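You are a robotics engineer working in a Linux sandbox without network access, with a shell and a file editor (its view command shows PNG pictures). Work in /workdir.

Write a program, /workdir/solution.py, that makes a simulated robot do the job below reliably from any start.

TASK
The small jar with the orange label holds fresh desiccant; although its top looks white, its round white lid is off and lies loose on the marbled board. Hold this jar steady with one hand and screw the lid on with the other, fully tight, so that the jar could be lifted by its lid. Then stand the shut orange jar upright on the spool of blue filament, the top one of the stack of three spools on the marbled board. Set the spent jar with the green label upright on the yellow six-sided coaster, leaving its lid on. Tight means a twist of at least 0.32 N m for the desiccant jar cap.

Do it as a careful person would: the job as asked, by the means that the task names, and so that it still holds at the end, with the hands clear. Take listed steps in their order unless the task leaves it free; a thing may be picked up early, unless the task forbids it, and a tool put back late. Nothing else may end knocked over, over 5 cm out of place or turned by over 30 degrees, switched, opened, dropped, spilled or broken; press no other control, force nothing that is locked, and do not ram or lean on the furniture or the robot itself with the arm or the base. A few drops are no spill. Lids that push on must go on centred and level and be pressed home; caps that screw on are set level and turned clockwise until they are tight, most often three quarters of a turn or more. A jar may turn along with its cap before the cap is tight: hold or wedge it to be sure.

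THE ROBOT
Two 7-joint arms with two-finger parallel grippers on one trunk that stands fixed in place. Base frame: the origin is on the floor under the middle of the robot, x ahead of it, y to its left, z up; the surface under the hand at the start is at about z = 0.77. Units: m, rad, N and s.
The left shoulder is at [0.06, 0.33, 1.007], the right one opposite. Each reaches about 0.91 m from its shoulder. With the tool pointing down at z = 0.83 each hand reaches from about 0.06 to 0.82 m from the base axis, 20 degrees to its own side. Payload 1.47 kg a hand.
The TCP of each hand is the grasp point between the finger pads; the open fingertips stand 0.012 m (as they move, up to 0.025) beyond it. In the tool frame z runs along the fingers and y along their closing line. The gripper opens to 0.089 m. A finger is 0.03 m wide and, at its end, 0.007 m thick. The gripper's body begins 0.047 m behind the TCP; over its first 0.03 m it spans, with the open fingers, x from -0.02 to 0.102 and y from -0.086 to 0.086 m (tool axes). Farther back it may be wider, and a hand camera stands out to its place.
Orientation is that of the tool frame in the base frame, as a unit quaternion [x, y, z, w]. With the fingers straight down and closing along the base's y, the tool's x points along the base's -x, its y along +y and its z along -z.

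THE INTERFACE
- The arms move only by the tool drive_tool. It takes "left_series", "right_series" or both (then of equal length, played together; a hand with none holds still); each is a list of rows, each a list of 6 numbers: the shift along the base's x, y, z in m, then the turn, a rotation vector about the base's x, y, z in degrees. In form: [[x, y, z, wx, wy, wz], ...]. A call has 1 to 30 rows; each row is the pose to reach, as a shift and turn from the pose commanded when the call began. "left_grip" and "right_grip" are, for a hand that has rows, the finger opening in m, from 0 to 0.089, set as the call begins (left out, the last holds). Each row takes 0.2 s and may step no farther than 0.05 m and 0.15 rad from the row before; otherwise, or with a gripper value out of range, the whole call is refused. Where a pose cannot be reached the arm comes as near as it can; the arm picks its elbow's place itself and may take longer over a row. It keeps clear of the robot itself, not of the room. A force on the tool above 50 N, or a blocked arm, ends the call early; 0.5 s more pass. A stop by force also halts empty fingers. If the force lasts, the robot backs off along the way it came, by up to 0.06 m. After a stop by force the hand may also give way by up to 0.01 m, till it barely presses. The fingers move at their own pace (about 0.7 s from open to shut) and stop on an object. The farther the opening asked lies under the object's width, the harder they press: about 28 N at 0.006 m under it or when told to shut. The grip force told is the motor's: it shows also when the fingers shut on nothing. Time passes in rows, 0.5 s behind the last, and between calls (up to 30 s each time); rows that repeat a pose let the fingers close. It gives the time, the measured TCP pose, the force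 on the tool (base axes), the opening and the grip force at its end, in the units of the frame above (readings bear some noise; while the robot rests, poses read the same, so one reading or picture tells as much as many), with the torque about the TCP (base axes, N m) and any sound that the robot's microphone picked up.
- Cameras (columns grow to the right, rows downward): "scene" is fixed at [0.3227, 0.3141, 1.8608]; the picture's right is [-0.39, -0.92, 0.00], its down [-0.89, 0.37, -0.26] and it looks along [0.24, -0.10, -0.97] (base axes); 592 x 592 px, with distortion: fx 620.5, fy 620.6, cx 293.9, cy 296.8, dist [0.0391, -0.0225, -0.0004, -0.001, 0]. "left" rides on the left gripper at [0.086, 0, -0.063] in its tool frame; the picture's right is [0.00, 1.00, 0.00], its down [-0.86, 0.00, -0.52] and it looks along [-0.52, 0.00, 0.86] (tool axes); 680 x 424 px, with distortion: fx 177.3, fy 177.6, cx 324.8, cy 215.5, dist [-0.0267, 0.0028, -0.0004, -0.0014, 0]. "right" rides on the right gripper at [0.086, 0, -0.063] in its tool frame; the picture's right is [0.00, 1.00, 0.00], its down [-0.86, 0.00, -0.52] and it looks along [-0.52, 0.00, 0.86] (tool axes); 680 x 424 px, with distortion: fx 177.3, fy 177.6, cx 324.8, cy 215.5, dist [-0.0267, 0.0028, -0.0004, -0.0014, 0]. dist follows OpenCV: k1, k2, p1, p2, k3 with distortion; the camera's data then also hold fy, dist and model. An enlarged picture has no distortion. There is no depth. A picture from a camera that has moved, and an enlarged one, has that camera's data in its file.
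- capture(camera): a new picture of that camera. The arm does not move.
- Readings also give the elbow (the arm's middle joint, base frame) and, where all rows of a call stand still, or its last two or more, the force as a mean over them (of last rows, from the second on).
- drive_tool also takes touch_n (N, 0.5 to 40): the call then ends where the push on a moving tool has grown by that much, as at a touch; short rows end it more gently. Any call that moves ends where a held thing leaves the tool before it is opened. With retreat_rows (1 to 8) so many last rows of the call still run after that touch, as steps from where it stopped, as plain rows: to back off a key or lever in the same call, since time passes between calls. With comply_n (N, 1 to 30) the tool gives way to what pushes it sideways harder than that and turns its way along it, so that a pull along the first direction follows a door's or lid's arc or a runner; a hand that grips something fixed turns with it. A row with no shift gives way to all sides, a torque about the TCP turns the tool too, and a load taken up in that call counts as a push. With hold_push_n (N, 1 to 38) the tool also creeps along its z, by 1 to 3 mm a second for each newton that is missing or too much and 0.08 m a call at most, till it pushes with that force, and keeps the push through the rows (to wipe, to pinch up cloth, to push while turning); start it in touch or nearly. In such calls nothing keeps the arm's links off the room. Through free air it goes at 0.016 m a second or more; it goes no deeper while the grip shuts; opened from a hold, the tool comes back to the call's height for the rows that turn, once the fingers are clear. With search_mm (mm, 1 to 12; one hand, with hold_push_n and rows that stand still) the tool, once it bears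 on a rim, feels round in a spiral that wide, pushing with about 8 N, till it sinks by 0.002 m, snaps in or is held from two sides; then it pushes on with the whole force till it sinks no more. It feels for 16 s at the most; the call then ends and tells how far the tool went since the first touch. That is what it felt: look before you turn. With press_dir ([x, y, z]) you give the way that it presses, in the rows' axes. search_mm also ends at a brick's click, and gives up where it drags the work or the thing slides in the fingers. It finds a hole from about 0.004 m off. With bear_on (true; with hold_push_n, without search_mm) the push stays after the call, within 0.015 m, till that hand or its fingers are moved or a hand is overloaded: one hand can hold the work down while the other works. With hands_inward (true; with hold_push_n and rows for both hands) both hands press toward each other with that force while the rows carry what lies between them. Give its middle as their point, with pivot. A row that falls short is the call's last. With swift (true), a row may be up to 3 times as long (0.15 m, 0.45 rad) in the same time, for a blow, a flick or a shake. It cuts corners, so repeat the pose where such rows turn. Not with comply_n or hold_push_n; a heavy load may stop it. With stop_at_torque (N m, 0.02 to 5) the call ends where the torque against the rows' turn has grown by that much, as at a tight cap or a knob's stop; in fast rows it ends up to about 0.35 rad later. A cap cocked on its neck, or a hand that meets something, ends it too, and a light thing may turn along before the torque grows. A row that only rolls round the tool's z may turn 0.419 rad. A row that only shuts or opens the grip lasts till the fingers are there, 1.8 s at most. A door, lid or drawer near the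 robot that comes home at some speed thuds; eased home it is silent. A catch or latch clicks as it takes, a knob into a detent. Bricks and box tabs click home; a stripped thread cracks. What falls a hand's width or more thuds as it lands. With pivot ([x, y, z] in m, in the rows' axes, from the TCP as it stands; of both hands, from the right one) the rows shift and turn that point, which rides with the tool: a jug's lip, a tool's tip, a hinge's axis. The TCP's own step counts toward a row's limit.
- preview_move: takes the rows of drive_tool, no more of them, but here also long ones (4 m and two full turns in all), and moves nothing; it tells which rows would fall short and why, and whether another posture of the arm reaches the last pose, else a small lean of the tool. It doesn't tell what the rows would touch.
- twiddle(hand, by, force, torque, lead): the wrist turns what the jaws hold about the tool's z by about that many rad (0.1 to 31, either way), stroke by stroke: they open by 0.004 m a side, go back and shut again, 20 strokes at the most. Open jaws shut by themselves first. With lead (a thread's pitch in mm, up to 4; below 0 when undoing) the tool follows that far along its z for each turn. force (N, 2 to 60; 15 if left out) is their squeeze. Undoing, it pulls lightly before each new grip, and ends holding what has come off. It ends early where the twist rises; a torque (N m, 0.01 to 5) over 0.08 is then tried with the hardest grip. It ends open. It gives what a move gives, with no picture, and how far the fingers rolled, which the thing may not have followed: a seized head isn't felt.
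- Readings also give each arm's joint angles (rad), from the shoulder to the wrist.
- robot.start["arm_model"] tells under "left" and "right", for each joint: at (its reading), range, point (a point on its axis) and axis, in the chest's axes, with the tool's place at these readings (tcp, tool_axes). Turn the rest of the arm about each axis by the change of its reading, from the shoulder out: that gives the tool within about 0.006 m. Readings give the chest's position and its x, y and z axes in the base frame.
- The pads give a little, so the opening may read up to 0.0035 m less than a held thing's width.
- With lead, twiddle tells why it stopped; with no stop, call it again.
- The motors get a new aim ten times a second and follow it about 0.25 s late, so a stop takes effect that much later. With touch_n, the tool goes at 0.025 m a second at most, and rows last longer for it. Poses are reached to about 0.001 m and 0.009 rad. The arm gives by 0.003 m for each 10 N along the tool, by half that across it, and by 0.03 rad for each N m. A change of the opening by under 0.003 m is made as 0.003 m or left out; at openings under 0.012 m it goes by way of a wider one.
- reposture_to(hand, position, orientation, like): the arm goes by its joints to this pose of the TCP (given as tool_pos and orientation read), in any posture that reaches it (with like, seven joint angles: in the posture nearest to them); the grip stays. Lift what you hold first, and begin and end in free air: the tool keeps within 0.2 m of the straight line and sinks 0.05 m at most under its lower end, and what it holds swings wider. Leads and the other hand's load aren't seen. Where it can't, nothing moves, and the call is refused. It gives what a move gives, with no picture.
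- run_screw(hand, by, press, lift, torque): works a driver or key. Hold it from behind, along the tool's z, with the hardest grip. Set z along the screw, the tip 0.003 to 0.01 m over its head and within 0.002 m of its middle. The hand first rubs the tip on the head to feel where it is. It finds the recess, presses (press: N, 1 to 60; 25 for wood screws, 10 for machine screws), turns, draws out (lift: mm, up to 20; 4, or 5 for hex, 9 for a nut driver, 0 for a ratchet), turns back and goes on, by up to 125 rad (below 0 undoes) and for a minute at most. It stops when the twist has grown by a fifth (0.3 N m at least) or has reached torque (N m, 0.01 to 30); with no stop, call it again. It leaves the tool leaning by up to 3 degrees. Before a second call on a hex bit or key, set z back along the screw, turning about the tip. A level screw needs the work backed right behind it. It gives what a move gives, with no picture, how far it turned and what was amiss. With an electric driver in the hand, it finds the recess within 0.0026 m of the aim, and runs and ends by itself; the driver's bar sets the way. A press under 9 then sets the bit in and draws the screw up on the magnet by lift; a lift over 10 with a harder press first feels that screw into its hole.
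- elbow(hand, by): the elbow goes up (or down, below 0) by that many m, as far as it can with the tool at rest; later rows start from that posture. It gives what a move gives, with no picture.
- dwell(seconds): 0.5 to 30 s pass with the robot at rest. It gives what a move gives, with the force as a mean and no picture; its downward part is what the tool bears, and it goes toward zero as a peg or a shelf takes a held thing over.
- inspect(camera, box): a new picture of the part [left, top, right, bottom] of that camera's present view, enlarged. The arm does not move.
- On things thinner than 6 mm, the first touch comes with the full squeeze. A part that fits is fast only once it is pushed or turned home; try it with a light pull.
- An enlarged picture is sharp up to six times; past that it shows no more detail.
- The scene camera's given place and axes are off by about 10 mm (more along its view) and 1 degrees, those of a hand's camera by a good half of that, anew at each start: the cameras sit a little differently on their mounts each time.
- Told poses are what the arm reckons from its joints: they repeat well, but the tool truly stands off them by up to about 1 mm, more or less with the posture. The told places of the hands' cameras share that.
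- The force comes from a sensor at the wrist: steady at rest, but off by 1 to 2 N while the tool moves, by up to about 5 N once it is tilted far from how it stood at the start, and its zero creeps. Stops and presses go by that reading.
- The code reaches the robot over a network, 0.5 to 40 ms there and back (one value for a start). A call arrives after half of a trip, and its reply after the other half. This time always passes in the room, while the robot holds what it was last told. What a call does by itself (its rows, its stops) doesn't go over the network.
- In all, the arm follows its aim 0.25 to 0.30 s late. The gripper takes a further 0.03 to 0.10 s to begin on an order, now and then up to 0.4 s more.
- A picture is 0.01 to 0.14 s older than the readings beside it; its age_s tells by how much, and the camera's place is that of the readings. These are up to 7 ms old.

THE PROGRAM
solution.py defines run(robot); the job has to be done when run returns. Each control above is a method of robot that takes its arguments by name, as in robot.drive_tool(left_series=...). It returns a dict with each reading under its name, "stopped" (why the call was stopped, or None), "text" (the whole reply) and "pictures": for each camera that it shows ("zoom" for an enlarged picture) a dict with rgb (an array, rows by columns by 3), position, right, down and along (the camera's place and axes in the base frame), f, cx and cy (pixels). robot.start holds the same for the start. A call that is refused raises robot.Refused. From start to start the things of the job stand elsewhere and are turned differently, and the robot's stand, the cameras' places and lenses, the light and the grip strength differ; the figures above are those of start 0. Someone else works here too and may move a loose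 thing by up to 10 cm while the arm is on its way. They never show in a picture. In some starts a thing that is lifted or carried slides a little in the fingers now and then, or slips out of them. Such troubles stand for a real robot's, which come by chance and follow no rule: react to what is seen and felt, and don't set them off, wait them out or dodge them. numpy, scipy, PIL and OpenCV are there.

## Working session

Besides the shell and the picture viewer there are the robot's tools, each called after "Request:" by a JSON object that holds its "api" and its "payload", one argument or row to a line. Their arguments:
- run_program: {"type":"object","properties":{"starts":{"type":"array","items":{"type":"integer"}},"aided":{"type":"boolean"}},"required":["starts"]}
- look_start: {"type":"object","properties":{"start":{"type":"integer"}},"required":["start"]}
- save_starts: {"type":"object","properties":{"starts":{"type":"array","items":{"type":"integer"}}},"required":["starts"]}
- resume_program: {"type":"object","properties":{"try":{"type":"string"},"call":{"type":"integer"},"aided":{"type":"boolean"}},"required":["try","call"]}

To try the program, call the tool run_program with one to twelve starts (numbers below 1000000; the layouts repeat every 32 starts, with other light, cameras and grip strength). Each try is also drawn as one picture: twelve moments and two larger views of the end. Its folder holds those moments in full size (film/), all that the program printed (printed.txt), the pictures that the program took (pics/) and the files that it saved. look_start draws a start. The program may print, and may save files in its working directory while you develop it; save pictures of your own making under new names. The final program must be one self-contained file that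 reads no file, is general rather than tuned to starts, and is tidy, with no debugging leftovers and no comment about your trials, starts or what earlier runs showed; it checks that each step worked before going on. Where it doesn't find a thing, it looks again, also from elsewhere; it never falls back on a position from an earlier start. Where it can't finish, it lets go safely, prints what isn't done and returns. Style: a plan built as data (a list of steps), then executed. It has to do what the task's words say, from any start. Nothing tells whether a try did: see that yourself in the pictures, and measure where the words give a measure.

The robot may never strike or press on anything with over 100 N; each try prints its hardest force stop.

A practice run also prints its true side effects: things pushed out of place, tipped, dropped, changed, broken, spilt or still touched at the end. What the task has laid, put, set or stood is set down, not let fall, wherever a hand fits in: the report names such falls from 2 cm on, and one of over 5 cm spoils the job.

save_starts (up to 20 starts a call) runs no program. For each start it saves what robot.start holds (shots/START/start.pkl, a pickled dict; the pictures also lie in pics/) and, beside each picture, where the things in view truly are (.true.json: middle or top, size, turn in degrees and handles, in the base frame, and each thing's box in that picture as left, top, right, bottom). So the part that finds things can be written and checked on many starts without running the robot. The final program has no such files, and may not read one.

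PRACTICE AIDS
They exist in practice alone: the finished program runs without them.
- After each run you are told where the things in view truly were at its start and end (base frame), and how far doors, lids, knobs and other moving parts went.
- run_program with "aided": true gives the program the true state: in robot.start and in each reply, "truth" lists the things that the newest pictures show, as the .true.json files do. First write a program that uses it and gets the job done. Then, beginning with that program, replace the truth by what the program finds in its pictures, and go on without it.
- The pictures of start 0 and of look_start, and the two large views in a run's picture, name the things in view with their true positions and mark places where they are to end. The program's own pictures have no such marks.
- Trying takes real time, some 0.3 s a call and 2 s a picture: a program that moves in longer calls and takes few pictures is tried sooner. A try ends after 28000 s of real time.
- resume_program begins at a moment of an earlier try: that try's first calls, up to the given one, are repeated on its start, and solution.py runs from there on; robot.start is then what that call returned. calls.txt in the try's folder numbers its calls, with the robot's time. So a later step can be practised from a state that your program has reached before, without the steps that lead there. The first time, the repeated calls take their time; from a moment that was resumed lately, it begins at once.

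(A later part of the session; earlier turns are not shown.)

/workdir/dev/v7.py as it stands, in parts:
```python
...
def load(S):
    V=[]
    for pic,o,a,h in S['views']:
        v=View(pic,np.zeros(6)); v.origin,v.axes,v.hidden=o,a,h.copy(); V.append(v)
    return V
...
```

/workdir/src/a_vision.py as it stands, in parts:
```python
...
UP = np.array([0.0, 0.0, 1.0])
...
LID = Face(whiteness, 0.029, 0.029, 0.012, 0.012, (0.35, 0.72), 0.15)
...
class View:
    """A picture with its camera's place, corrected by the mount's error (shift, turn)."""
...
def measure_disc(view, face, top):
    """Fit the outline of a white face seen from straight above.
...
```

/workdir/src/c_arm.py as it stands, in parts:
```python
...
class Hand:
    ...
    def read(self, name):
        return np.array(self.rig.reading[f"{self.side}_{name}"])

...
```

```bash
cd /workdir; cat > dev/inhand.py <<'EOF'
import re,sys,ast,json,glob,numpy as np
from PIL import Image
exec(open('src/a_vision.py').read())
np.set_printoptions(precision=2,suppress=True)
num=lambda s:np.array([float(x) for x in re.findall(r'-?\d+\.\d*(?:e-?\d+)?',s)])
def pic(run,n):
    f=f'runs/{run}/pics/{n:03d}_left'; d=json.load(open(f+'.json'))
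    d={k:(np.array(v) if isinstance(v,list) else v) for k,v in d.items()}; d['rgb']=np.array(Image.open(f+'.png').convert('RGB')); return d
for r in sorted(glob.glob('runs/%s_*'%sys.argv[1])):
    run=r[5:]; L=open(r+'/log.txt').read().split('\n'); mount=num(next(l for l in L if l.startswith('things')).split('mount')[1])[:6]
    F=sorted(int(f.split('/')[-1][:3]) for f in glob.glob(f'{r}/pics/*_left.png'))[1:]; k=-1; on=False; out=[]
    for l in L:
        m=re.match(r'  #\d+ t[\d.]+ l (\[.*?\]) w ([\d.]+)',l)
        if m: tcp=np.array(ast.literal_eval(m[1]))
        if l.startswith('> take lid'): on=True
        if on and l.startswith('> let_go'): break
        if re.match(r'  #\d+ cap',l):
            k+=1
            if on:
                v=View(pic(run,F[k]),mount); c=v.picture['right']*[1,1,0]; h=np.cross(c,UP)
                top,ag=measure_disc(v,LID,tcp-0.011*UP); d=1000*(top-tcp)
                out.append('%4.1f %4.1f %4.1f (%.2f)'%(d@c,d@h,d[2]+11,ag))
    print(run,' | '.join(out))
EOF
python3 dev/inhand.py 020
```

```text
020_start36  0.4 -1.2  1.7 (0.72) |  0.7  1.9  0.2 (0.71) |  0.9  1.7 -0.1 (0.71) |  0.9  1.6  0.1 (0.70) |  0.8  1.9 -0.1 (0.77)
020_start37  0.4  0.5 -0.0 (0.78) |  0.6  0.9 -0.2 (0.81) |  1.3  0.7  0.5 (0.76) |  1.2  0.7  0.2 (0.73) |  0.7  1.3 -0.2 (0.81)
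020_start38  0.6 -0.3  0.2 (0.71) |  1.0  0.5 -0.1 (0.85) |  1.0  0.6  0.1 (0.81) |  1.0  0.6  0.1 (0.85) |  0.7  0.6 -0.3 (0.75)
020_start39 -0.5  1.1  0.4 (0.77) |  0.6  2.5 -0.8 (0.78) |  0.2  2.8 -0.9 (0.75) |  0.1  2.9 -0.8 (0.75) |  0.1  1.5  0.2 (0.82)
020_start40  0.1 -0.6  0.8 (0.67) |  0.2  1.0 -0.7 (0.72) |  0.1  0.9  0.3 (0.74) |  0.1  0.8  0.4 (0.72) |  0.4  1.0  0.2 (0.68)
020_start41  0.6  0.3  0.2 (0.72) |  0.4  0.7 -0.3 (0.83) |  0.3  0.8 -0.7 (0.78) |  0.1  0.9 -0.8 (0.74) |  0.4  0.9 -0.7 (0.71)
020_start42  0.0 -0.9 -0.5 (0.65) |  0.3  0.3 -1.1 (0.72) |  0.4  0.5 -1.1 (0.78) |  0.4  0.6 -1.1 (0.75) |  0.5  0.0 -1.0 (0.72)
020_start43  0.5 -0.3  0.2 (0.57) | -0.0  1.3 -0.6 (0.75) |  0.3  1.0 -0.8 (0.84) |  0.4  1.0 -0.8 (0.85) |  0.2  1.3 -0.9 (0.81)
020_start44  0.6  0.2  1.2 (0.82) |  0.6  0.9  0.5 (0.82) |  0.7  1.4  0.5 (0.82) |  0.7  1.5  0.5 (0.85) |  2.3 -8.3  8.1 (0.55)
020_start45  0.9  0.7  0.5 (0.78) |  1.1  1.6 -0.4 (0.82) |  0.8  1.8 -0.7 (0.83) |  0.8  1.8 -0.6 (0.85) |  0.7 -10.8  8.0 (0.50)
020_start46  0.9 -1.7  0.2 (0.81) |  0.3 -1.3  0.0 (0.81) |  1.4 -0.7  0.0 (0.84) |  1.4 -0.7  0.1 (0.82) |  1.0 -1.0 -0.0 (0.81)
020_start47 -0.3 -0.4  0.0 (0.67) |  0.7  1.5 -0.6 (0.76) |  0.3  1.2 -0.4 (0.79) |  0.4  1.2 -0.3 (0.81) |  0.3  1.6 -0.6 (0.78)
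```

```bash
cd /workdir; wc -l src/*.py; cat mk.sh; cat src/d_job.py
```

```text
  306 src/a_vision.py
  172 src/b_scene.py
  172 src/c_arm.py
  610 src/d_job.py
 1260 total
#!/bin/sh
cd /workdir
cat src/a_vision.py src/b_scene.py src/c_arm.py src/d_job.py > solution.py
[ "$1" = final ] || cat dev/dbg.py $1 >> solution.py
python3 -c "import ast;ast.parse(open('solution.py').read())" && wc -l solution.py


# ---------------------------------------------------------------------------------------------
# The job.

def at(x, y, height, heading, lean=0.0):
    return Pose(np.array([x, y, height], float), float(heading), float(lean))


LEFT_REST = at(0.42, 0.42, 0.38, -20)
LEFT_JOINTS = [-0.55, -0.3, 0.3, 1.8, 0.1, 1.6, 2.55]
RIGHT_REST = at(0.32, -0.03, 0.22, 90, 70)
RIGHT_JOINTS = [0.6, -0.5, 0.0, 2.8, 1.7, 0.8, -2.2]
LOOKOUTS = [at(0.41, 0.42, 0.26, -15, 20), at(0.46, 0.49, 0.25, -90), at(0.48, 0.40, 0.25, -170),
            at(0.70, 0.43, 0.37, -180, -28), at(0.43, 0.30, 0.23, -90, 20), at(0.44, 0.24, 0.24, -40)]
SPOOL_LOOKOUT = 3                          # the one of them from which the spool is seen from above
MORE_LOOKOUTS = [at(0.54, 0.34, 0.24, -30), at(0.52, 0.55, 0.24, -20), at(0.36, 0.50, 0.22, -90)]

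WORK_ZONE = ((0.35, 0.25), (0.47, 0.37))   # where both arms can take their working postures
FREE_ZONE = ((0.40, 0.22), (0.58, 0.54))   # where the left hand can lean far to any side
HEADINGS = range(-30, -215, -10)           # those that the left hand takes with ease
LEAN_HEADINGS = range(-60, -170, -10)      # the same while it leans
HOLD_HEADINGS = (90, 82, 98)
HOLD_LEAN, SCREW_LEAN, REACH_LEAN = 70, 25, 35
STROKE = 70                                # degrees that the lid is turned in one grip
PITCH = 0.003                              # how far the lid sinks in one turn
SNUG, TIGHT, AIM = 0.15, 0.42, 0.55        # N m: where turning slows, the least accepted, the twist sought

HOVER = 0.105                              # height of the TCP at which the fingers clear the jars
JAR_GRIP = 0.035                           # height of the TCP over the foot of a held jar
LID_GRIP = 0.023                           # the same for the lid
CARRY = 0.04                               # height at which a jar's foot is carried
FINGERTIP = 0.018                          # how far the open fingers reach beyond the TCP
WIDE, OPEN, AJAR, SHUT = 0.089, 0.08, 0.072, 0.04   # finger openings
SAG = 0.045                                # how far a load can slide down and still be held

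# What the left hand holds: how deep its foot is under the TCP, the pose in which it was taken,
# and the pixels that it covered then with their colours (none once it has slid).
Load = namedtuple("Load", "name depth origin pixels colours")


class Job:
    """What is known, and the moves that the steps are made of."""

    def __init__(self, robot):
        self.rig = Rig(robot)
        self.left, self.right = self.rig.left, self.rig.right
        self.scene = None
        self.load = None
        self.missed_grips = []
        self.surveyed = self.seated = self.tight = self.holding = self.centred = self.checked = False

    @property
    def held(self):
        """The names of what the left hand holds."""
        return (self.load.name,) if self.load else ()

    # Looking ---------------------------------------------------------------------------------

    def survey(self):
        """Look over the board from several sides; the first time, calibrate on its pattern too."""
        if self.scene is None:
            self.right.reposture(RIGHT_REST, RIGHT_JOINTS)
            self.left.reposture(LEFT_REST, LEFT_JOINTS)
        self.left.rise(0.25, opening=WIDE)
        if not self.left.reaches(*LOOKOUTS):
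            if self.left.reaches(LEFT_REST):
                self.left.go(LEFT_REST)
            self.left.reposture(LEFT_REST, LEFT_JOINTS)
        shots = []
        for lookouts in (LOOKOUTS, MORE_LOOKOUTS):
            for pose in lookouts:
                self.left.go(pose)
                shots.append(self.rig.snap())
            if self.scene is None:
                self.rig.mount, self.rig.floor = calibrate(
                    lambda mount: [View(picture, mount) for picture, _ in shots], ZONE, TABLE_HEIGHT)
                self.scene = Scene([self.rig.view(*shot) for shot in shots], self.rig.floor)
            views = [self.rig.view(*shot) for shot in shots]
            self.scene.survey([views.pop(SPOOL_LOOKOUT)], views)
            things = self.scene.things
            if len(things) == 5 or set(NAMES) - set(things) == {"lid"} and things["orange"].face != OPEN_JAR:
                break
        self.surveyed, self.seated = True, self.tight

    def look(self, name, enlarged=False):
        """A view of a thing from where the left hand is, without what the hand holds."""
        top = self.scene[name].top(self.scene.board)
        view = self.rig.view(*self.rig.snap(top + 1.6 * self.scene[name].face.outer * RING if enlarged else None))
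        if self.load:
            held = Thing(self.scene[self.load.name].face, self.left.place - self.load.depth * UP)
            view.hide(held.corners(self.scene.board))
        return view

    def sight(self, name, slack=0.004):
        """Look at a thing again; True if it stands where it was thought to, else note its new place."""
        thing, view = self.scene[name], self.look(name)
        others = {*JARS, "lid"} - {name, *self.held} if name in (*JARS, "lid") else ()
        for places, needed in ((square(thing.place, 0.008, 0.004), SURE),
                               (self.scene.beside(square(thing.place, 0.12, 0.004), others), SURE + 0.15)):
            (score, found), = self.scene.search([view], thing.face, places, thing.place[2])
            if score >= needed:
                if apart(found.place, thing.place) < slack:
                    return True
                thing.place = found.place
                return False
        raise Trouble(f"{NAMES[name]} is no longer where it was")

    def measure(self, name, liked):
        """With the camera straight over a white top, set its place exactly; returns its height."""
        for _ in range(3):
            thing = self.scene[name]
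            heading = self.best_heading(lambda heading: [self.over(thing.place, heading)], AJAR,
                                        self.held, (liked, *HEADINGS), liked)
            self.travel(self.over(thing.place, heading), AJAR)
            top, agreeing = measure_disc(self.look(name, True), thing.face, thing.top(self.scene.board))
            if agreeing > 0.6 and apart(top, thing.place) < 0.008:
                thing.place[:2] = top[:2]
                return top[2] - self.scene.board - thing.place[2]
            self.sight(name)
        raise Trouble(f"the outline of {NAMES[name]} is not clear")

    @staticmethod
    def over(place, heading):
        """The pose in which the camera is straight over a place."""
        return Pose(place * [1, 1, 0] + 0.086 * horizontal(heading) + (HOVER + 0.005) * UP, heading, 0.0)

    # Finding room ----------------------------------------------------------------------------

    def room_for(self, poses, opening, without=(), hand=None, load=None):
        """The least gap that a hand, with its load, leaves to the things around it in these poses."""
        parts = [(hand or self.left).parts(pose, opening) for pose in poses]
        if load:
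            parts += [[[*(pose.place - load.depth * UP), SHUT_JAR.outer]] for pose in poses]
        return room(np.vstack(parts), self.scene.posts(without))

    def best_heading(self, poses_for, opening, without, headings=HEADINGS, liked=-70):
        """The heading whose poses leave the most room and are in reach."""
        def merit(heading):
            return min(self.room_for(poses_for(heading), opening, without), 0.02) - 2e-5 * abs(heading - liked)

        for heading in sorted(headings, key=merit, reverse=True)[:8]:
            if merit(heading) > -0.003 and self.left.reaches(*poses_for(heading)):
                return float(heading)
        raise Trouble("there is no room for the hand")

    def travel(self, goal, opening=OPEN):
        """Go to a pose by the lowest way that keeps clear of everything."""
        start, load = self.left.pose, self.load

        def gap(poses):
            return self.room_for(poses, self.left.width if load else opening, self.held, load=load)

        def lifted(pose, height):
            return shifted(pose, max(0, height - pose.place[2]) * UP)

        def ways():
            yield [goal]
            if load:
                middle = blend(start, goal, 0.5)
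                for radius, side in itertools.product((0.04, 0.08, 0.12), RING[::2]):
                    if self.scene.margin(middle.place + radius * side) > 0.04:
                        yield [shifted(middle, radius * side), goal]
            for height in (max(start.place[2], goal.place[2]), HOVER + 0.015, 0.2, 0.32):
                yield [lifted(start, height), lifted(goal, height), goal]

        if gap([goal]) < -0.005:
            raise Trouble("there is no room for the hand")
        needed = min(0.012, gap([start]), gap([goal])) - 0.002
        for way in ways():
            legs = list(zip([start] + way, way))
            if gap([blend(a, b, part) for a, b in legs for part in np.linspace(0, 1, 16)]) >= needed:
                for a, b in legs:
                    if b is goal or np.linalg.norm(a.place - b.place) > 0.002 or abs(a.heading - b.heading) > 1:
                        self.left.go(b, 0.025 if load else 0.04, None if load else opening)
                        self.check_load()
                return
        raise Trouble("there is no free way for the hand")

    def hover(self, name, pose_for, opening=OPEN, slack=0.004):
        """Go to a pose that depends on a thing's place, following the thing if it has been moved."""
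        for _ in range(4):
            pose = pose_for(self.scene[name].place)
            self.travel(pose, opening)
            if self.sight(name, slack):
                return pose
        raise Trouble(f"{NAMES[name]} does not stay in one place")

    # Taking and setting down -----------------------------------------------------------------

    def check_load(self):
        """Make sure that the load is in the hand, and looks there as it did when it was taken."""
        load = self.load
        if load and not self.left.gripping:
            raise Trouble(f"{NAMES[load.name]} is not in the hand")
        if load and load.pixels is not None:
            if changed_share(load.colours, self.rig.view(*self.rig.snap()).colour[load.pixels]) > 0.26:
                raise Trouble(f"{NAMES[load.name]} has slid in the fingers")

    def take(self, name, depth, lift):
        """Shut the fingers on a thing whose foot is this deep under the TCP, and lift it."""
        self.left.grip(SHUT)
        if not self.left.gripping:
            raise Trouble(f"the fingers have not got {NAMES[name]}")
        view = self.rig.view(*self.rig.snap())
        pixels = cv2.erode(view.outline(self.scene[name].corners(self.scene.board)), np.ones((7, 7))) > view.hidden
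        self.load = Load(name, depth, self.left.pose, pixels, view.colour[pixels])
        self.left.go(shifted(self.left.pose, lift * UP), 0.01)
        self.check_load()

    def take_jar(self, name, lean=0.0, headings=HEADINGS):
        def above(place):
            def poses(heading):
                return [Pose(place + height * UP, heading, lean) for height in (HOVER, JAR_GRIP)]

            self.measure(name, self.best_heading(poses, OPEN, (name,), headings))
            return poses(self.best_heading(poses, OPEN, (name,), headings))[0]

        if name in self.fallen():
            raise Trouble(f"{NAMES[name]} is not upright")
        pose = self.hover(name, above, slack=0.012)
        self.left.creep(shifted(pose, (JAR_GRIP - HOVER) * UP))
        self.take(name, JAR_GRIP, CARRY)

    def set_down(self, pose):
        """Lower the load till it bears on something, at about this pose."""
        if not self.left.feel(shifted(pose, -0.012 * UP)):
            raise Trouble(f"nothing is there to bear {NAMES[self.load.name]}")
        if self.left.place[2] > pose.place[2] + 0.012:
            raise Trouble(f"{NAMES[self.load.name]} has met something too early")
        self.check_load()

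    def let_go(self, foot):
        """Open the fingers on a load whose foot now is at this height, and rise clear of it."""
        self.scene[self.load.name].place = np.array([*self.left.place[:2], foot])
        self.load = None
        self.left.grip(AJAR)
        self.left.rise(foot + HOVER, 0.015)

    def landing(self, place, ahead=0.0):
        """Poses for setting the held jar down: some way past the place, over it, and on it."""
        def poses(heading):
            down = Pose(place + JAR_GRIP * UP, heading, 0.0)
            return [shifted(down, CARRY * UP + ahead * horizontal(heading)), shifted(down, CARRY * UP), down]

        return poses(self.best_heading(poses, AJAR, (self.load.name, "coaster"), liked=self.left.pose.heading))

    def put_back(self):
        """Lower the load where it was taken from, allowing for its hanging low in the fingers."""
        load = self.load = self.load._replace(depth=self.load.depth + SAG, pixels=None)
        if apart(self.left.place, load.origin.place) > 0.01:
            self.left.rise(self.left.place[2] + SAG, 0.015)
            self.travel(shifted(load.origin, (SAG + 0.02) * UP))
        self.left.feel(shifted(load.origin, -0.012 * UP))

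    def recover(self):
        """Put back what is held, let go, and take both hands up."""
        self.surveyed = False
        if self.load and self.left.gripping:
            try:
                self.put_back()
            except Trouble:
                if self.left.gripping:
                    self.left.feel(self.left.pose._replace(place=self.left.place * [1, 1, 0]))
        self.load = None
        self.left.grip(max(AJAR, self.left.width))
        self.back_off()

    def back_off(self):
        """Take the open left hand up and away from the jar, then the right hand off it."""
        if self.holding and self.left.place[2] < HOVER:
            self.left.go(shifted(self.left.pose, self.left.rotation.apply([0, 0, -0.05])), 0.015)
        self.left.rise(HOVER + 0.02, 0.02)
        if self.holding:
            pose = self.right.pose
            self.right.grip(OPEN)
            back = shifted(pose, -0.08 * horizontal(pose.heading) + 0.015 * UP)
            self.right.go(back, 0.015)
            self.right.rise(0.15)
            self.right.go(RIGHT_REST)
            self.holding = False

    # A jar that has fallen over --------------------------------------------------------------

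    def fallen(self):
        return [name for name, thing in self.scene.things.items() if isinstance(thing, (LyingJar, UpturnedJar))]

    def best_grip(self, name):
        """The first grip on a fallen jar that has room, is in reach and has not just missed; and its pose."""
< truncated lines 301-312 >
...me = self.fallen()[0]
        grip, pose = self.best_grip(name)
        place = max(grid(*FREE_ZONE, 0, 0.02).reshape(-1, 3), key=lambda place: min(
            room(np.array([[*place, 0.0]]), self.scene.posts((name,))), self.scene.margin(place) + 0.03))

        def poses(heading):
            return [Pose(place + (grip.last_height + rise) * UP, heading, grip.last_lean) for rise in (0.06, 0)]

        self.travel(shifted(pose, 0.09 * UP), WIDE)
        self.left.creep(pose)
        self.take(name, LYING_JAR.outer, 0.06)
        self.missed_grips.clear()
        above, down = poses(self.best_heading(poses, AJAR, (name,), range(0, -280, -15), pose.heading))
        self.travel(above)
        self.set_down(down)
        self.let_go(0.0)
        self.surveyed = False

    # The work place --------------------------------------------------------------------------

    @staticmethod
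    def holding_pose(place, heading, back=0.006):
        return Pose(place * [1, 1, 0] - back * horizontal(heading) + 0.026 * UP, float(heading), HOLD_LEAN)

    def screwing_pose(self, place, heading):
        """The pose that grips the lid of a jar at a place, with the fingertips clear of the jar's body."""
        pose = Pose(place * [1, 1, 0] + 0.0555 * UP, float(heading), SCREW_LEAN)
        return shifted(pose, -self.left.attitude(pose).apply([0.007, 0, 0.02]))

    def leaning_room(self, place):
        """The room for taking the orange jar at a place with the lean that the spool needs."""
        return max(self.room_for([Pose(place + JAR_GRIP * UP, heading, REACH_LEAN)], OPEN, ("orange", "lid"))
                   for heading in LEAN_HEADINGS[::2])

    def work_room(self, place):
        """The room for holding, shutting and taking away a jar at a place, and the holder's heading."""
        without, away = ("orange", "lid"), self.leaning_room(place)
        options = []
        for heading in HOLD_HEADINGS:
            holding = [self.holding_pose(place, heading, back) for back in (0.006, 0.04, 0.08)]
            turning = [self.screwing_pose(place, heading - 180 + turn * STROKE) for turn in np.linspace(-0.5, 0.5, 5)]
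            options.append((min(self.room_for(holding, OPEN, without, self.right) - 0.005, away, 0.015,
                                self.room_for(turning, AJAR, without), self.scene.margin(place) - 0.035), heading))
        return max(options, key=lambda option: option[0])

    def jar_has_room(self):
        """Whether the orange jar stands where the hands can do what is left to do with it."""
        if "orange" not in self.scene.things or "orange" in self.fallen():
            return False
        place = self.scene["orange"].place
        if self.tight:
            return self.orange_is_on_spool() or place[0] < FREE_ZONE[1][0] + 0.02 and self.leaning_room(place) > 0.002
        inside = np.all((place[:2] > np.array(WORK_ZONE[0]) - 0.005) & (place[:2] < np.array(WORK_ZONE[1]) + 0.005))
        return inside and self.work_room(place)[0] >= 0.007

    def move_jar_to_work_place(self):
        def merit(place):
            beside = room(np.array([[*place, SHUT_JAR.outer]]), self.scene.posts(("orange",)))
            return (min(self.work_room(place)[0], beside - 0.01) + 0.05 * min(self.scene.margin(place), 0.1)
                    - 0.02 * apart(place, self.scene["orange"].place))

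        place = max(grid(*WORK_ZONE, 0, 0.02).reshape(-1, 3), key=merit)
        self.take_jar("orange")
        _, above, down = self.landing(place)
        self.travel(above)
        self.set_down(down)
        self.let_go(0.0)
        self.sight("orange")

    # The lid ---------------------------------------------------------------------------------

    def set_lid(self):
        """Lay the lid on the neck, and see from above that it has sunk into its seat."""
        jar = self.scene["orange"]
        if "lid" in self.scene.things or jar.face == OPEN_JAR:
            jar.face = OPEN_JAR
            self.take_lid()
            self.lay_lid()
        elif self.lid_height() > SEATED_JAR.height + 0.0025:
            self.retake_lid()
            self.lay_lid()
        self.seated = self.lid_height() <= SEATED_JAR.height + 0.0025

    def lid_heading(self, lid, height):
        jar = self.scene["orange"].place

        def poses(heading):
            return [self.over(lid, heading), Pose(lid * [1, 1, 0] + height * UP, heading, 0.0), self.over(jar, heading)]

        return self.best_heading(poses, AJAR, ("lid",) if height < 0.05 else ("lid", "orange"))

    def take_lid(self):
        def above(place):
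            heading = self.lid_heading(place, LID_GRIP)
            self.measure("lid", heading)
            return Pose(self.scene["lid"].place + HOVER * UP, heading, 0.0)

        pose = self.hover("lid", above, AJAR)
        self.left.go(shifted(pose, (0.075 - HOVER) * UP), 0.015)
        touched = self.left.feel(shifted(pose, (FINGERTIP - 0.008 - HOVER) * UP))
        felt = self.left.place[2] - FINGERTIP
        if not touched or abs(self.rig.floor + felt - self.scene.board) > 0.006:
            raise Trouble("the fingers did not come down on the board beside the lid")
        self.rig.floor += felt
        self.left.go(shifted(pose, (LID_GRIP - HOVER) * UP))
        self.take("lid", LID_GRIP, 0.02)

    def retake_lid(self):
        jar = self.scene["orange"]
        foot = jar.face.height - LID.height
        pose = Pose(jar.place + HOVER * UP, self.left.pose.heading, 0.0)
        self.travel(pose, AJAR)
        self.left.creep(shifted(pose, (foot + LID_GRIP - HOVER) * UP))
        self.scene.things["lid"] = Thing(LID, jar.place + foot * UP)
        jar.face = OPEN_JAR
        self.take("lid", LID_GRIP, 0.025)

    def lay_lid(self):
        self.measure("orange", round(self.left.pose.heading))
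        jar = self.scene["orange"]
        seat = Pose(jar.place + (SEATED_JAR.height - LID.height + LID_GRIP) * UP, round(self.left.pose.heading), 0.0)
        self.left.go(shifted(seat, 0.028 * UP), 0.02)
        self.left.settle(shifted(seat, 0.022 * UP))
        self.set_down(seat)
        self.let_go(0.0)
        del self.scene.things["lid"]
        jar.face = SEATED_JAR

    def lid_height(self):
        """Measure how high the top of the lid stands that lies on the orange jar."""
        jar = self.scene["orange"]
        jar.face = LID._replace(height=self.measure("orange", self.left.pose.heading))
        return jar.face.height

    def hold_jar(self, heading):
        """Grip the jar's body from the side, just over the board, while the left hand watches."""
        place = self.scene["orange"].place
        self.travel(Pose(place + 0.025 * horizontal(heading) + 0.16 * UP, heading - 180.0, 0.0), AJAR)
        ready = self.holding_pose(place, heading, 0.08)
        self.holding = True
        self.right.go(shifted(ready, 0.11 * UP), opening=OPEN)
        self.check_jar_stayed()
        self.right.go(shifted(ready, 0.05 * UP), 0.02)
        if not self.right.feel(shifted(ready, -0.012 * UP)) or self.right.place[2] > 0.029:
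            raise Trouble("the right hand did not come down on the board")
        rise = (self.right.place[2] + 0.003 - ready.place[2]) * UP
        self.right.go(shifted(ready, rise))
        self.check_jar_stayed()
        self.right.creep(shifted(self.holding_pose(place, heading), rise))
        self.right.grip(SHUT)
        if not self.right.gripping:
            raise Trouble("the right hand has not got the jar")
        self.check_jar_stayed()

    def check_jar_stayed(self):
        if not self.sight("orange", 0.008):
            raise Trouble("the orange jar has been moved")

    def moments(self):
        """The clockwise twist about the jar's axis as each of the wrists feels it."""
        axis = self.scene["orange"].place
        return np.array([sign * (hand.read("ft_torque") + np.cross(hand.place - axis, hand.read("wrist_force")))[2]
                         for hand, sign in ((self.left, 1), (self.right, -1))])

    def turn_lid(self, angle, rate, **options):
        """Turn the gripped lid clockwise about the jar's axis, following the thread."""
        count = int(np.ceil(angle / rate))
        parts = [min(1, (k + 1) / count) for k in range(count + 1)]
        pivot = (self.scene["orange"].place - self.left.place) * [1, 1, 0]
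        return self.left.drive([[0, 0, -PITCH * angle / 360 * part, 0, 0, -angle * part] for part in parts],
                               pivot=pivot.tolist(), **options)

    def stroke(self, first, last, twists):
        """Grip the lid and turn it from one heading toward another, noting the twists on the way."""
        self.left.grip(0.068)
        self.left.settle(self.screwing_pose(self.scene["orange"].place, first))
        zero = self.moments()
        self.left.grip(SHUT)
        if not self.left.gripping:
            raise Trouble("the left hand has not got the lid")
        self.left.drive([[0, 0, -0.0012, 0, 0, 0]])
        while self.left.pose.heading > last + 2 and not self.is_tight(twists):
            if max(twists[-5:], default=0) >= SNUG:
                self.turn_lid(3, 3)
            elif self.turn_lid(self.left.pose.heading - last, 4, stop_at_torque=SNUG):
                twists.append(SNUG)
                continue
            twists.append(min(self.moments() - zero))
        return first - self.left.pose.heading

    @staticmethod
    def is_tight(twists):
        """Whether the twist has reached its aim, or stays high while a grip slips."""
        return max(twists, default=0) >= AIM or len(twists) > 8 and min(twists[-8:]) >= TIGHT

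    def screw_lid(self):
        """Hold the jar and turn the lid till both wrists feel it tight; then see that it has gone down."""
        heading = self.work_room(self.scene["orange"].place)[1]
        seated = self.scene["orange"].face.height
        self.hold_jar(heading)
        ready = self.screwing_pose(self.scene["orange"].place, heading - 180 + STROKE / 2)
        self.left.go(shifted(ready, self.left.attitude(ready).apply([0, 0, -0.04])))
        turned, twists = 0.0, []
        while turned < 720 and not self.is_tight(twists):
            turned += self.stroke(heading - 180 + STROKE / 2, heading - 180 - STROKE / 2, twists)
        self.left.grip(AJAR)
        self.back_off()
        if not self.is_tight(twists) or self.lid_height() > max(SHUT_JAR.height + 0.002, seated - 0.0015):
            raise Trouble("the lid has not taken the thread")
        self.tight = True
        print(f"the lid is tight after {turned:.0f} degrees, at {max(twists):.2f} N m")

    # The jars' last places -------------------------------------------------------------------

    def orange_is_on_spool(self):
        things = self.scene.things
        return self.tight and "orange" in things and things["orange"].place[2] > SPOOLS.height / 2

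    def stand_on_spool(self):
        """Carry the jar low to the stack, lift it, and stand it on the top flange beside the hub's hole."""
        def above(place, back=0.027):
            heading = np.degrees(np.arctan2(place[1] - 0.33, place[0] - 0.06)) - 15
            return Pose(place - back * horizontal(heading) + (SPOOLS.height + JAR_GRIP + CARRY) * UP,
                        heading, REACH_LEAN)

        before = above(self.scene["spool"].place, 0.17)
        self.take_jar("orange", REACH_LEAN, LEAN_HEADINGS)
        self.travel(shifted(before, (CARRY - SPOOLS.height) * UP))
        self.travel(before)
        pose = self.hover("spool", above, slack=0.01)
        self.set_down(shifted(pose, -CARRY * UP))
        self.let_go(SPOOLS.height)
        self.sight("orange", 0.01)
        self.left.go(shifted(before, (HOVER - JAR_GRIP - CARRY) * UP))

    def green_is_on_coaster(self):
        things = self.scene.things
        return (self.centred and {"green", "coaster"} <= set(things)
                and apart(things["green"].place, things["coaster"].place) < 0.015)

    def set_on_coaster(self):
        """Carry the jar past the coaster for a clear look at it, then set the jar inside its rim."""
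        coaster, self.centred = self.scene["coaster"], False
        self.take_jar("green")
        for _ in range(3):
            heading = self.hover("coaster", lambda place: self.landing(place, 0.065)[0], slack=0.0025).heading
            down = Pose(coaster.place + JAR_GRIP * UP, heading, 0.0)
            self.travel(shifted(down, CARRY * UP))
            if self.sight("coaster", 0.012):
                break
        else:
            raise Trouble("the coaster does not stay in one place")
        self.set_down(down)
        self.let_go(0.003)
        self.measure("green", heading)
        self.centred = apart(self.scene["green"].place, coaster.place) < 0.008

    def check_result(self):
        self.survey()
        self.left.go(LEFT_REST)
        self.checked = self.orange_is_on_spool() and self.green_is_on_coaster()


# ---------------------------------------------------------------------------------------------
# The plan: what to do, how, how to tell that it is done, and whether it needs the step before.

Step = namedtuple("Step", "words act is_done follows")

PLAN = [
    Step("find the things", Job.survey, lambda job: job.surveyed, False),
    Step("stand up a jar that has fallen over", Job.stand_up, lambda job: not job.fallen(), False),
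    Step("stand the orange jar where both hands can work", Job.move_jar_to_work_place, Job.jar_has_room, False),
    Step("set the lid on the orange jar", Job.set_lid, lambda job: job.seated, True),
    Step("hold the orange jar and screw its lid tight", Job.screw_lid, lambda job: job.tight, True),
    Step("stand the orange jar on the blue spool", Job.stand_on_spool, Job.orange_is_on_spool, True),
    Step("set the green jar on the coaster", Job.set_on_coaster, Job.green_is_on_coaster, False),
    Step("clear the hands and check the result", Job.check_result, lambda job: job.checked, False),
]
MOST_TRIES = 5


def next_step(job, tries):
    """The first step that is not done and can still be tried."""
    blocked = False
    for step in PLAN:
        if step.is_done(job):
            blocked = False
        elif tries[step] >= MOST_TRIES * (3 if step is PLAN[0] else 1) or (blocked and step.follows):
            if step is PLAN[0]:
                return None
            blocked = True
        else:
            return step
    return None


def run(robot):
    job, tries = Job(robot), dict.fromkeys(PLAN, 0)
    while step := next_step(job, tries):
        tries[step] += 1
        try:
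            step.act(job)
        except (Trouble, robot.Refused) as trouble:
            print(f"{step.words}: {trouble}")
            try:
                job.recover()
            except (Trouble, robot.Refused) as trouble:
                print(f"while letting go: {trouble}")
    undone = [step.words for step in PLAN if not (job.scene and step.is_done(job))]
    print("not done: " + "; ".join(undone) if undone else "all done")
```

```bash
cd /workdir; cat src/c_arm.py
```

```text
# ---------------------------------------------------------------------------------------------
# The hands.  A pose is a place (x, y, height over the board), a heading and a lean toward that
# heading, both in degrees; the fingers always close along a level line.

Pose = namedtuple("Pose", "place heading lean")


def blend(a, b, part):
    """The pose that lies this part of the way from a to b."""
    return Pose(*(x + part * (y - x) for x, y in zip(a, b)))


def shifted(pose, by):
    return pose._replace(place=pose.place + by)


class Hand:
    """One arm with its gripper; roll 0 keeps the camera behind the lean, roll 180 on top of it."""

    def __init__(self, rig, side, roll, least_heading):
        self.rig, self.side, self.roll, self.least_heading = rig, side, roll, least_heading

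    def read(self, name):
        return np.array(self.rig.reading[f"{self.side}_{name}"])

    @property
    def width(self):
        return float(self.read("gripper_width"))

    @property
    def gripping(self):
        """Whether the fingers stand as far apart as a jar or lid measures."""
        return 0.051 < self.width < 0.065

    @property
    def place(self):
        return self.read("tool_pos") - self.rig.floor * UP

    @property
    def rotation(self):
        return Rotation.from_quat(self.read("orientation"))

    @property
    def pose(self):
        _, across, along = (self.rotation * Rotation.from_euler("z", -self.roll, degrees=True)).as_matrix().T
        heading = self.wound(np.degrees(np.arctan2(-across[0], across[1])))
        return Pose(self.place, heading, np.degrees(np.arctan2(along @ horizontal(heading), -along[2])))

    def wound(self, heading):
        """The same heading, within the one turn that this wrist makes."""
        return (heading - self.least_heading) % 360 + self.least_heading

    def attitude(self, pose):
        return Rotation.from_euler("ZYZ", [pose.heading, 180 - pose.lean, self.roll], degrees=True)

    def parts(self, pose, opening):
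        """The hand as short upright cylinders: x, y, height of the underside, radius."""
        balls = [(0, 0, -0.085, 0.04), (0.05, 0, -0.068, 0.02), (0.086, 0, -0.063, 0.016)]
        balls += [(0, 0, z, 0.055) for z in (-0.14, -0.2, -0.26)]
        for side in (-1, 1):
            balls += [(x, side * (opening / 2 + out), z, radius) for x, out, z, radius in (
                (-0.008, 0.003, 0.012, 0.008), (0.008, 0.003, 0.012, 0.008),
                (0, 0.01, -0.015, 0.016), (0, 0.022, -0.052, 0.02))]
        balls = np.array(balls)
        middles = pose.place + self.attitude(pose).apply(balls[:, :3])
        return np.column_stack([middles - balls[:, 3:] * UP, balls[:, 3]])

    def screens(self):
        """The corners of the fingers and of the gripper's body, which block the camera's view."""
        half = self.width / 2
        bodies = [[(0, y, z) for y in (-0.09, 0.09) for z in (-0.04, -0.06)]]
        for side in (-1, 1):
            bodies.append([(x, side * (half + out), z) for x in (-0.016, 0.016)
                           for out, z in ((0, 0.022), (0.008, 0.022), (0, -0.047), (0.045, -0.047))])
        return [self.read("tool_pos") + self.rotation.apply(body) for body in bodies]

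    def rows(self, poses):
        place, back = self.place, self.rotation.inv()
        return [[*(pose.place - place), *np.degrees((self.attitude(pose) * back).as_rotvec())] for pose in poses]

    def drive(self, rows, opening=None, **options):
        """Play rows; True if they ended at the touch or twist that the options wait for."""
        options[f"{self.side}_series"] = [[float(value) for value in row] for row in rows]
        if opening is not None:
            options[f"{self.side}_grip"] = float(opening)
        self.rig.reading = self.rig.robot.drive_tool(**options)
        stop = self.rig.reading["stopped"]
        if stop and not any(words in stop for words in ("as much as was asked", "the amount asked")):
            raise Trouble(stop)
        return bool(stop)

    def go(self, pose, step=0.04, opening=None, **options):
        """Move straight to a pose; True if a touch that the options wait for ended the move."""
        start = self.pose
        turn = np.hypot(pose.heading - start.heading, pose.lean - start.lean)
        count = int(max(np.linalg.norm(pose.place - start.place) / step, turn / 7)) + 1
        if count > 28:
            return any(self.go(part, step, opening, **options) for part in (blend(start, pose, 0.5), pose))
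        way = [blend(start, pose, (k + 1) / count) for k in range(count)]
        if self.drive(self.rows(way + [pose]), opening, **options):
            return True
        if np.linalg.norm(self.place - pose.place) > 0.006 or (self.rotation * self.attitude(pose).inv()).magnitude() > 0.05:
            raise Trouble(f"the {self.side} hand did not get where it was sent")
        return False

    def rise(self, height, step=0.04, opening=None):
        """Move straight up to a height, or as near to it as the arm comes."""
        lift = max(height - self.place[2], 0.0)
        count = int(lift / step) + 1
        self.drive([[0, 0, lift * min(1, (k + 1) / count), 0, 0, 0] for k in range(count + 1)], opening)

    def settle(self, pose):
        """Move to a pose, and make up for what the arm misses it by."""
        for _ in range(3):
            self.go(pose, 0.015)
            if np.linalg.norm(self.place - pose.place) < 0.0008:
                return

    def feel(self, pose):
        """Move gently toward a pose; True if something was touched on the way."""
        return self.go(pose, 0.004, touch_n=3)

    def creep(self, pose):
        """Move gently to a pose that is meant to be free."""
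        if self.go(pose, 0.005, touch_n=5):
            raise Trouble(f"the {self.side} hand met something")

    def grip(self, opening):
        self.drive([[0] * 6], opening)

    def reaches(self, *poses):
        """Whether the arm can go through these poses from where it is."""
        way = [blend(a, b, part) for a, b in zip((self.pose, *poses), poses) for part in (1 / 3, 2 / 3, 1)]
        rows = [[float(value) for value in row] for row in self.rows(way)]
        return "every row is in reach" in self.rig.robot.preview_move(**{f"{self.side}_series": rows})["text"]

    def reposture(self, pose, joints):
        self.rig.reading = self.rig.robot.reposture_to(
            hand=self.side, position=(pose.place + self.rig.floor * UP).tolist(),
            orientation=self.attitude(pose).as_quat().tolist(), like=joints)
        if self.rig.reading["stopped"]:
            raise Trouble(self.rig.reading["stopped"])


class Rig:
    """The robot: its latest readings, its hands and the left hand's camera."""

    def __init__(self, robot):
        self.robot, self.reading = robot, robot.start
        self.floor = TABLE_HEIGHT
        self.mount = np.zeros(6)
        self.left = Hand(self, "left", 0, -320)
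        self.right = Hand(self, "right", 180, -180)

    def view(self, picture, screens):
        view = View(picture, self.mount)
        for corners in screens:
            view.hide(corners)
        return view

    def snap(self, around=None):
        """A picture from the left hand, enlarged around some points if given, and what screens it."""
        picture = self.robot.capture(camera="left")["pictures"]["left"]
        if around is not None:
            u, v, _ = View(picture, self.mount).pixels(around.reshape(-1, 3))
            height, width = picture["rgb"].shape[:2]
            box = np.clip([u.min(), v.min(), u.max(), v.max()], 0, [width, height] * 2).astype(int)
            if min(box[2:] - box[:2]) > 20:
                picture = self.robot.inspect(camera="left", box=box.tolist())["pictures"]["zoom"]
        return picture, self.left.screens()
```

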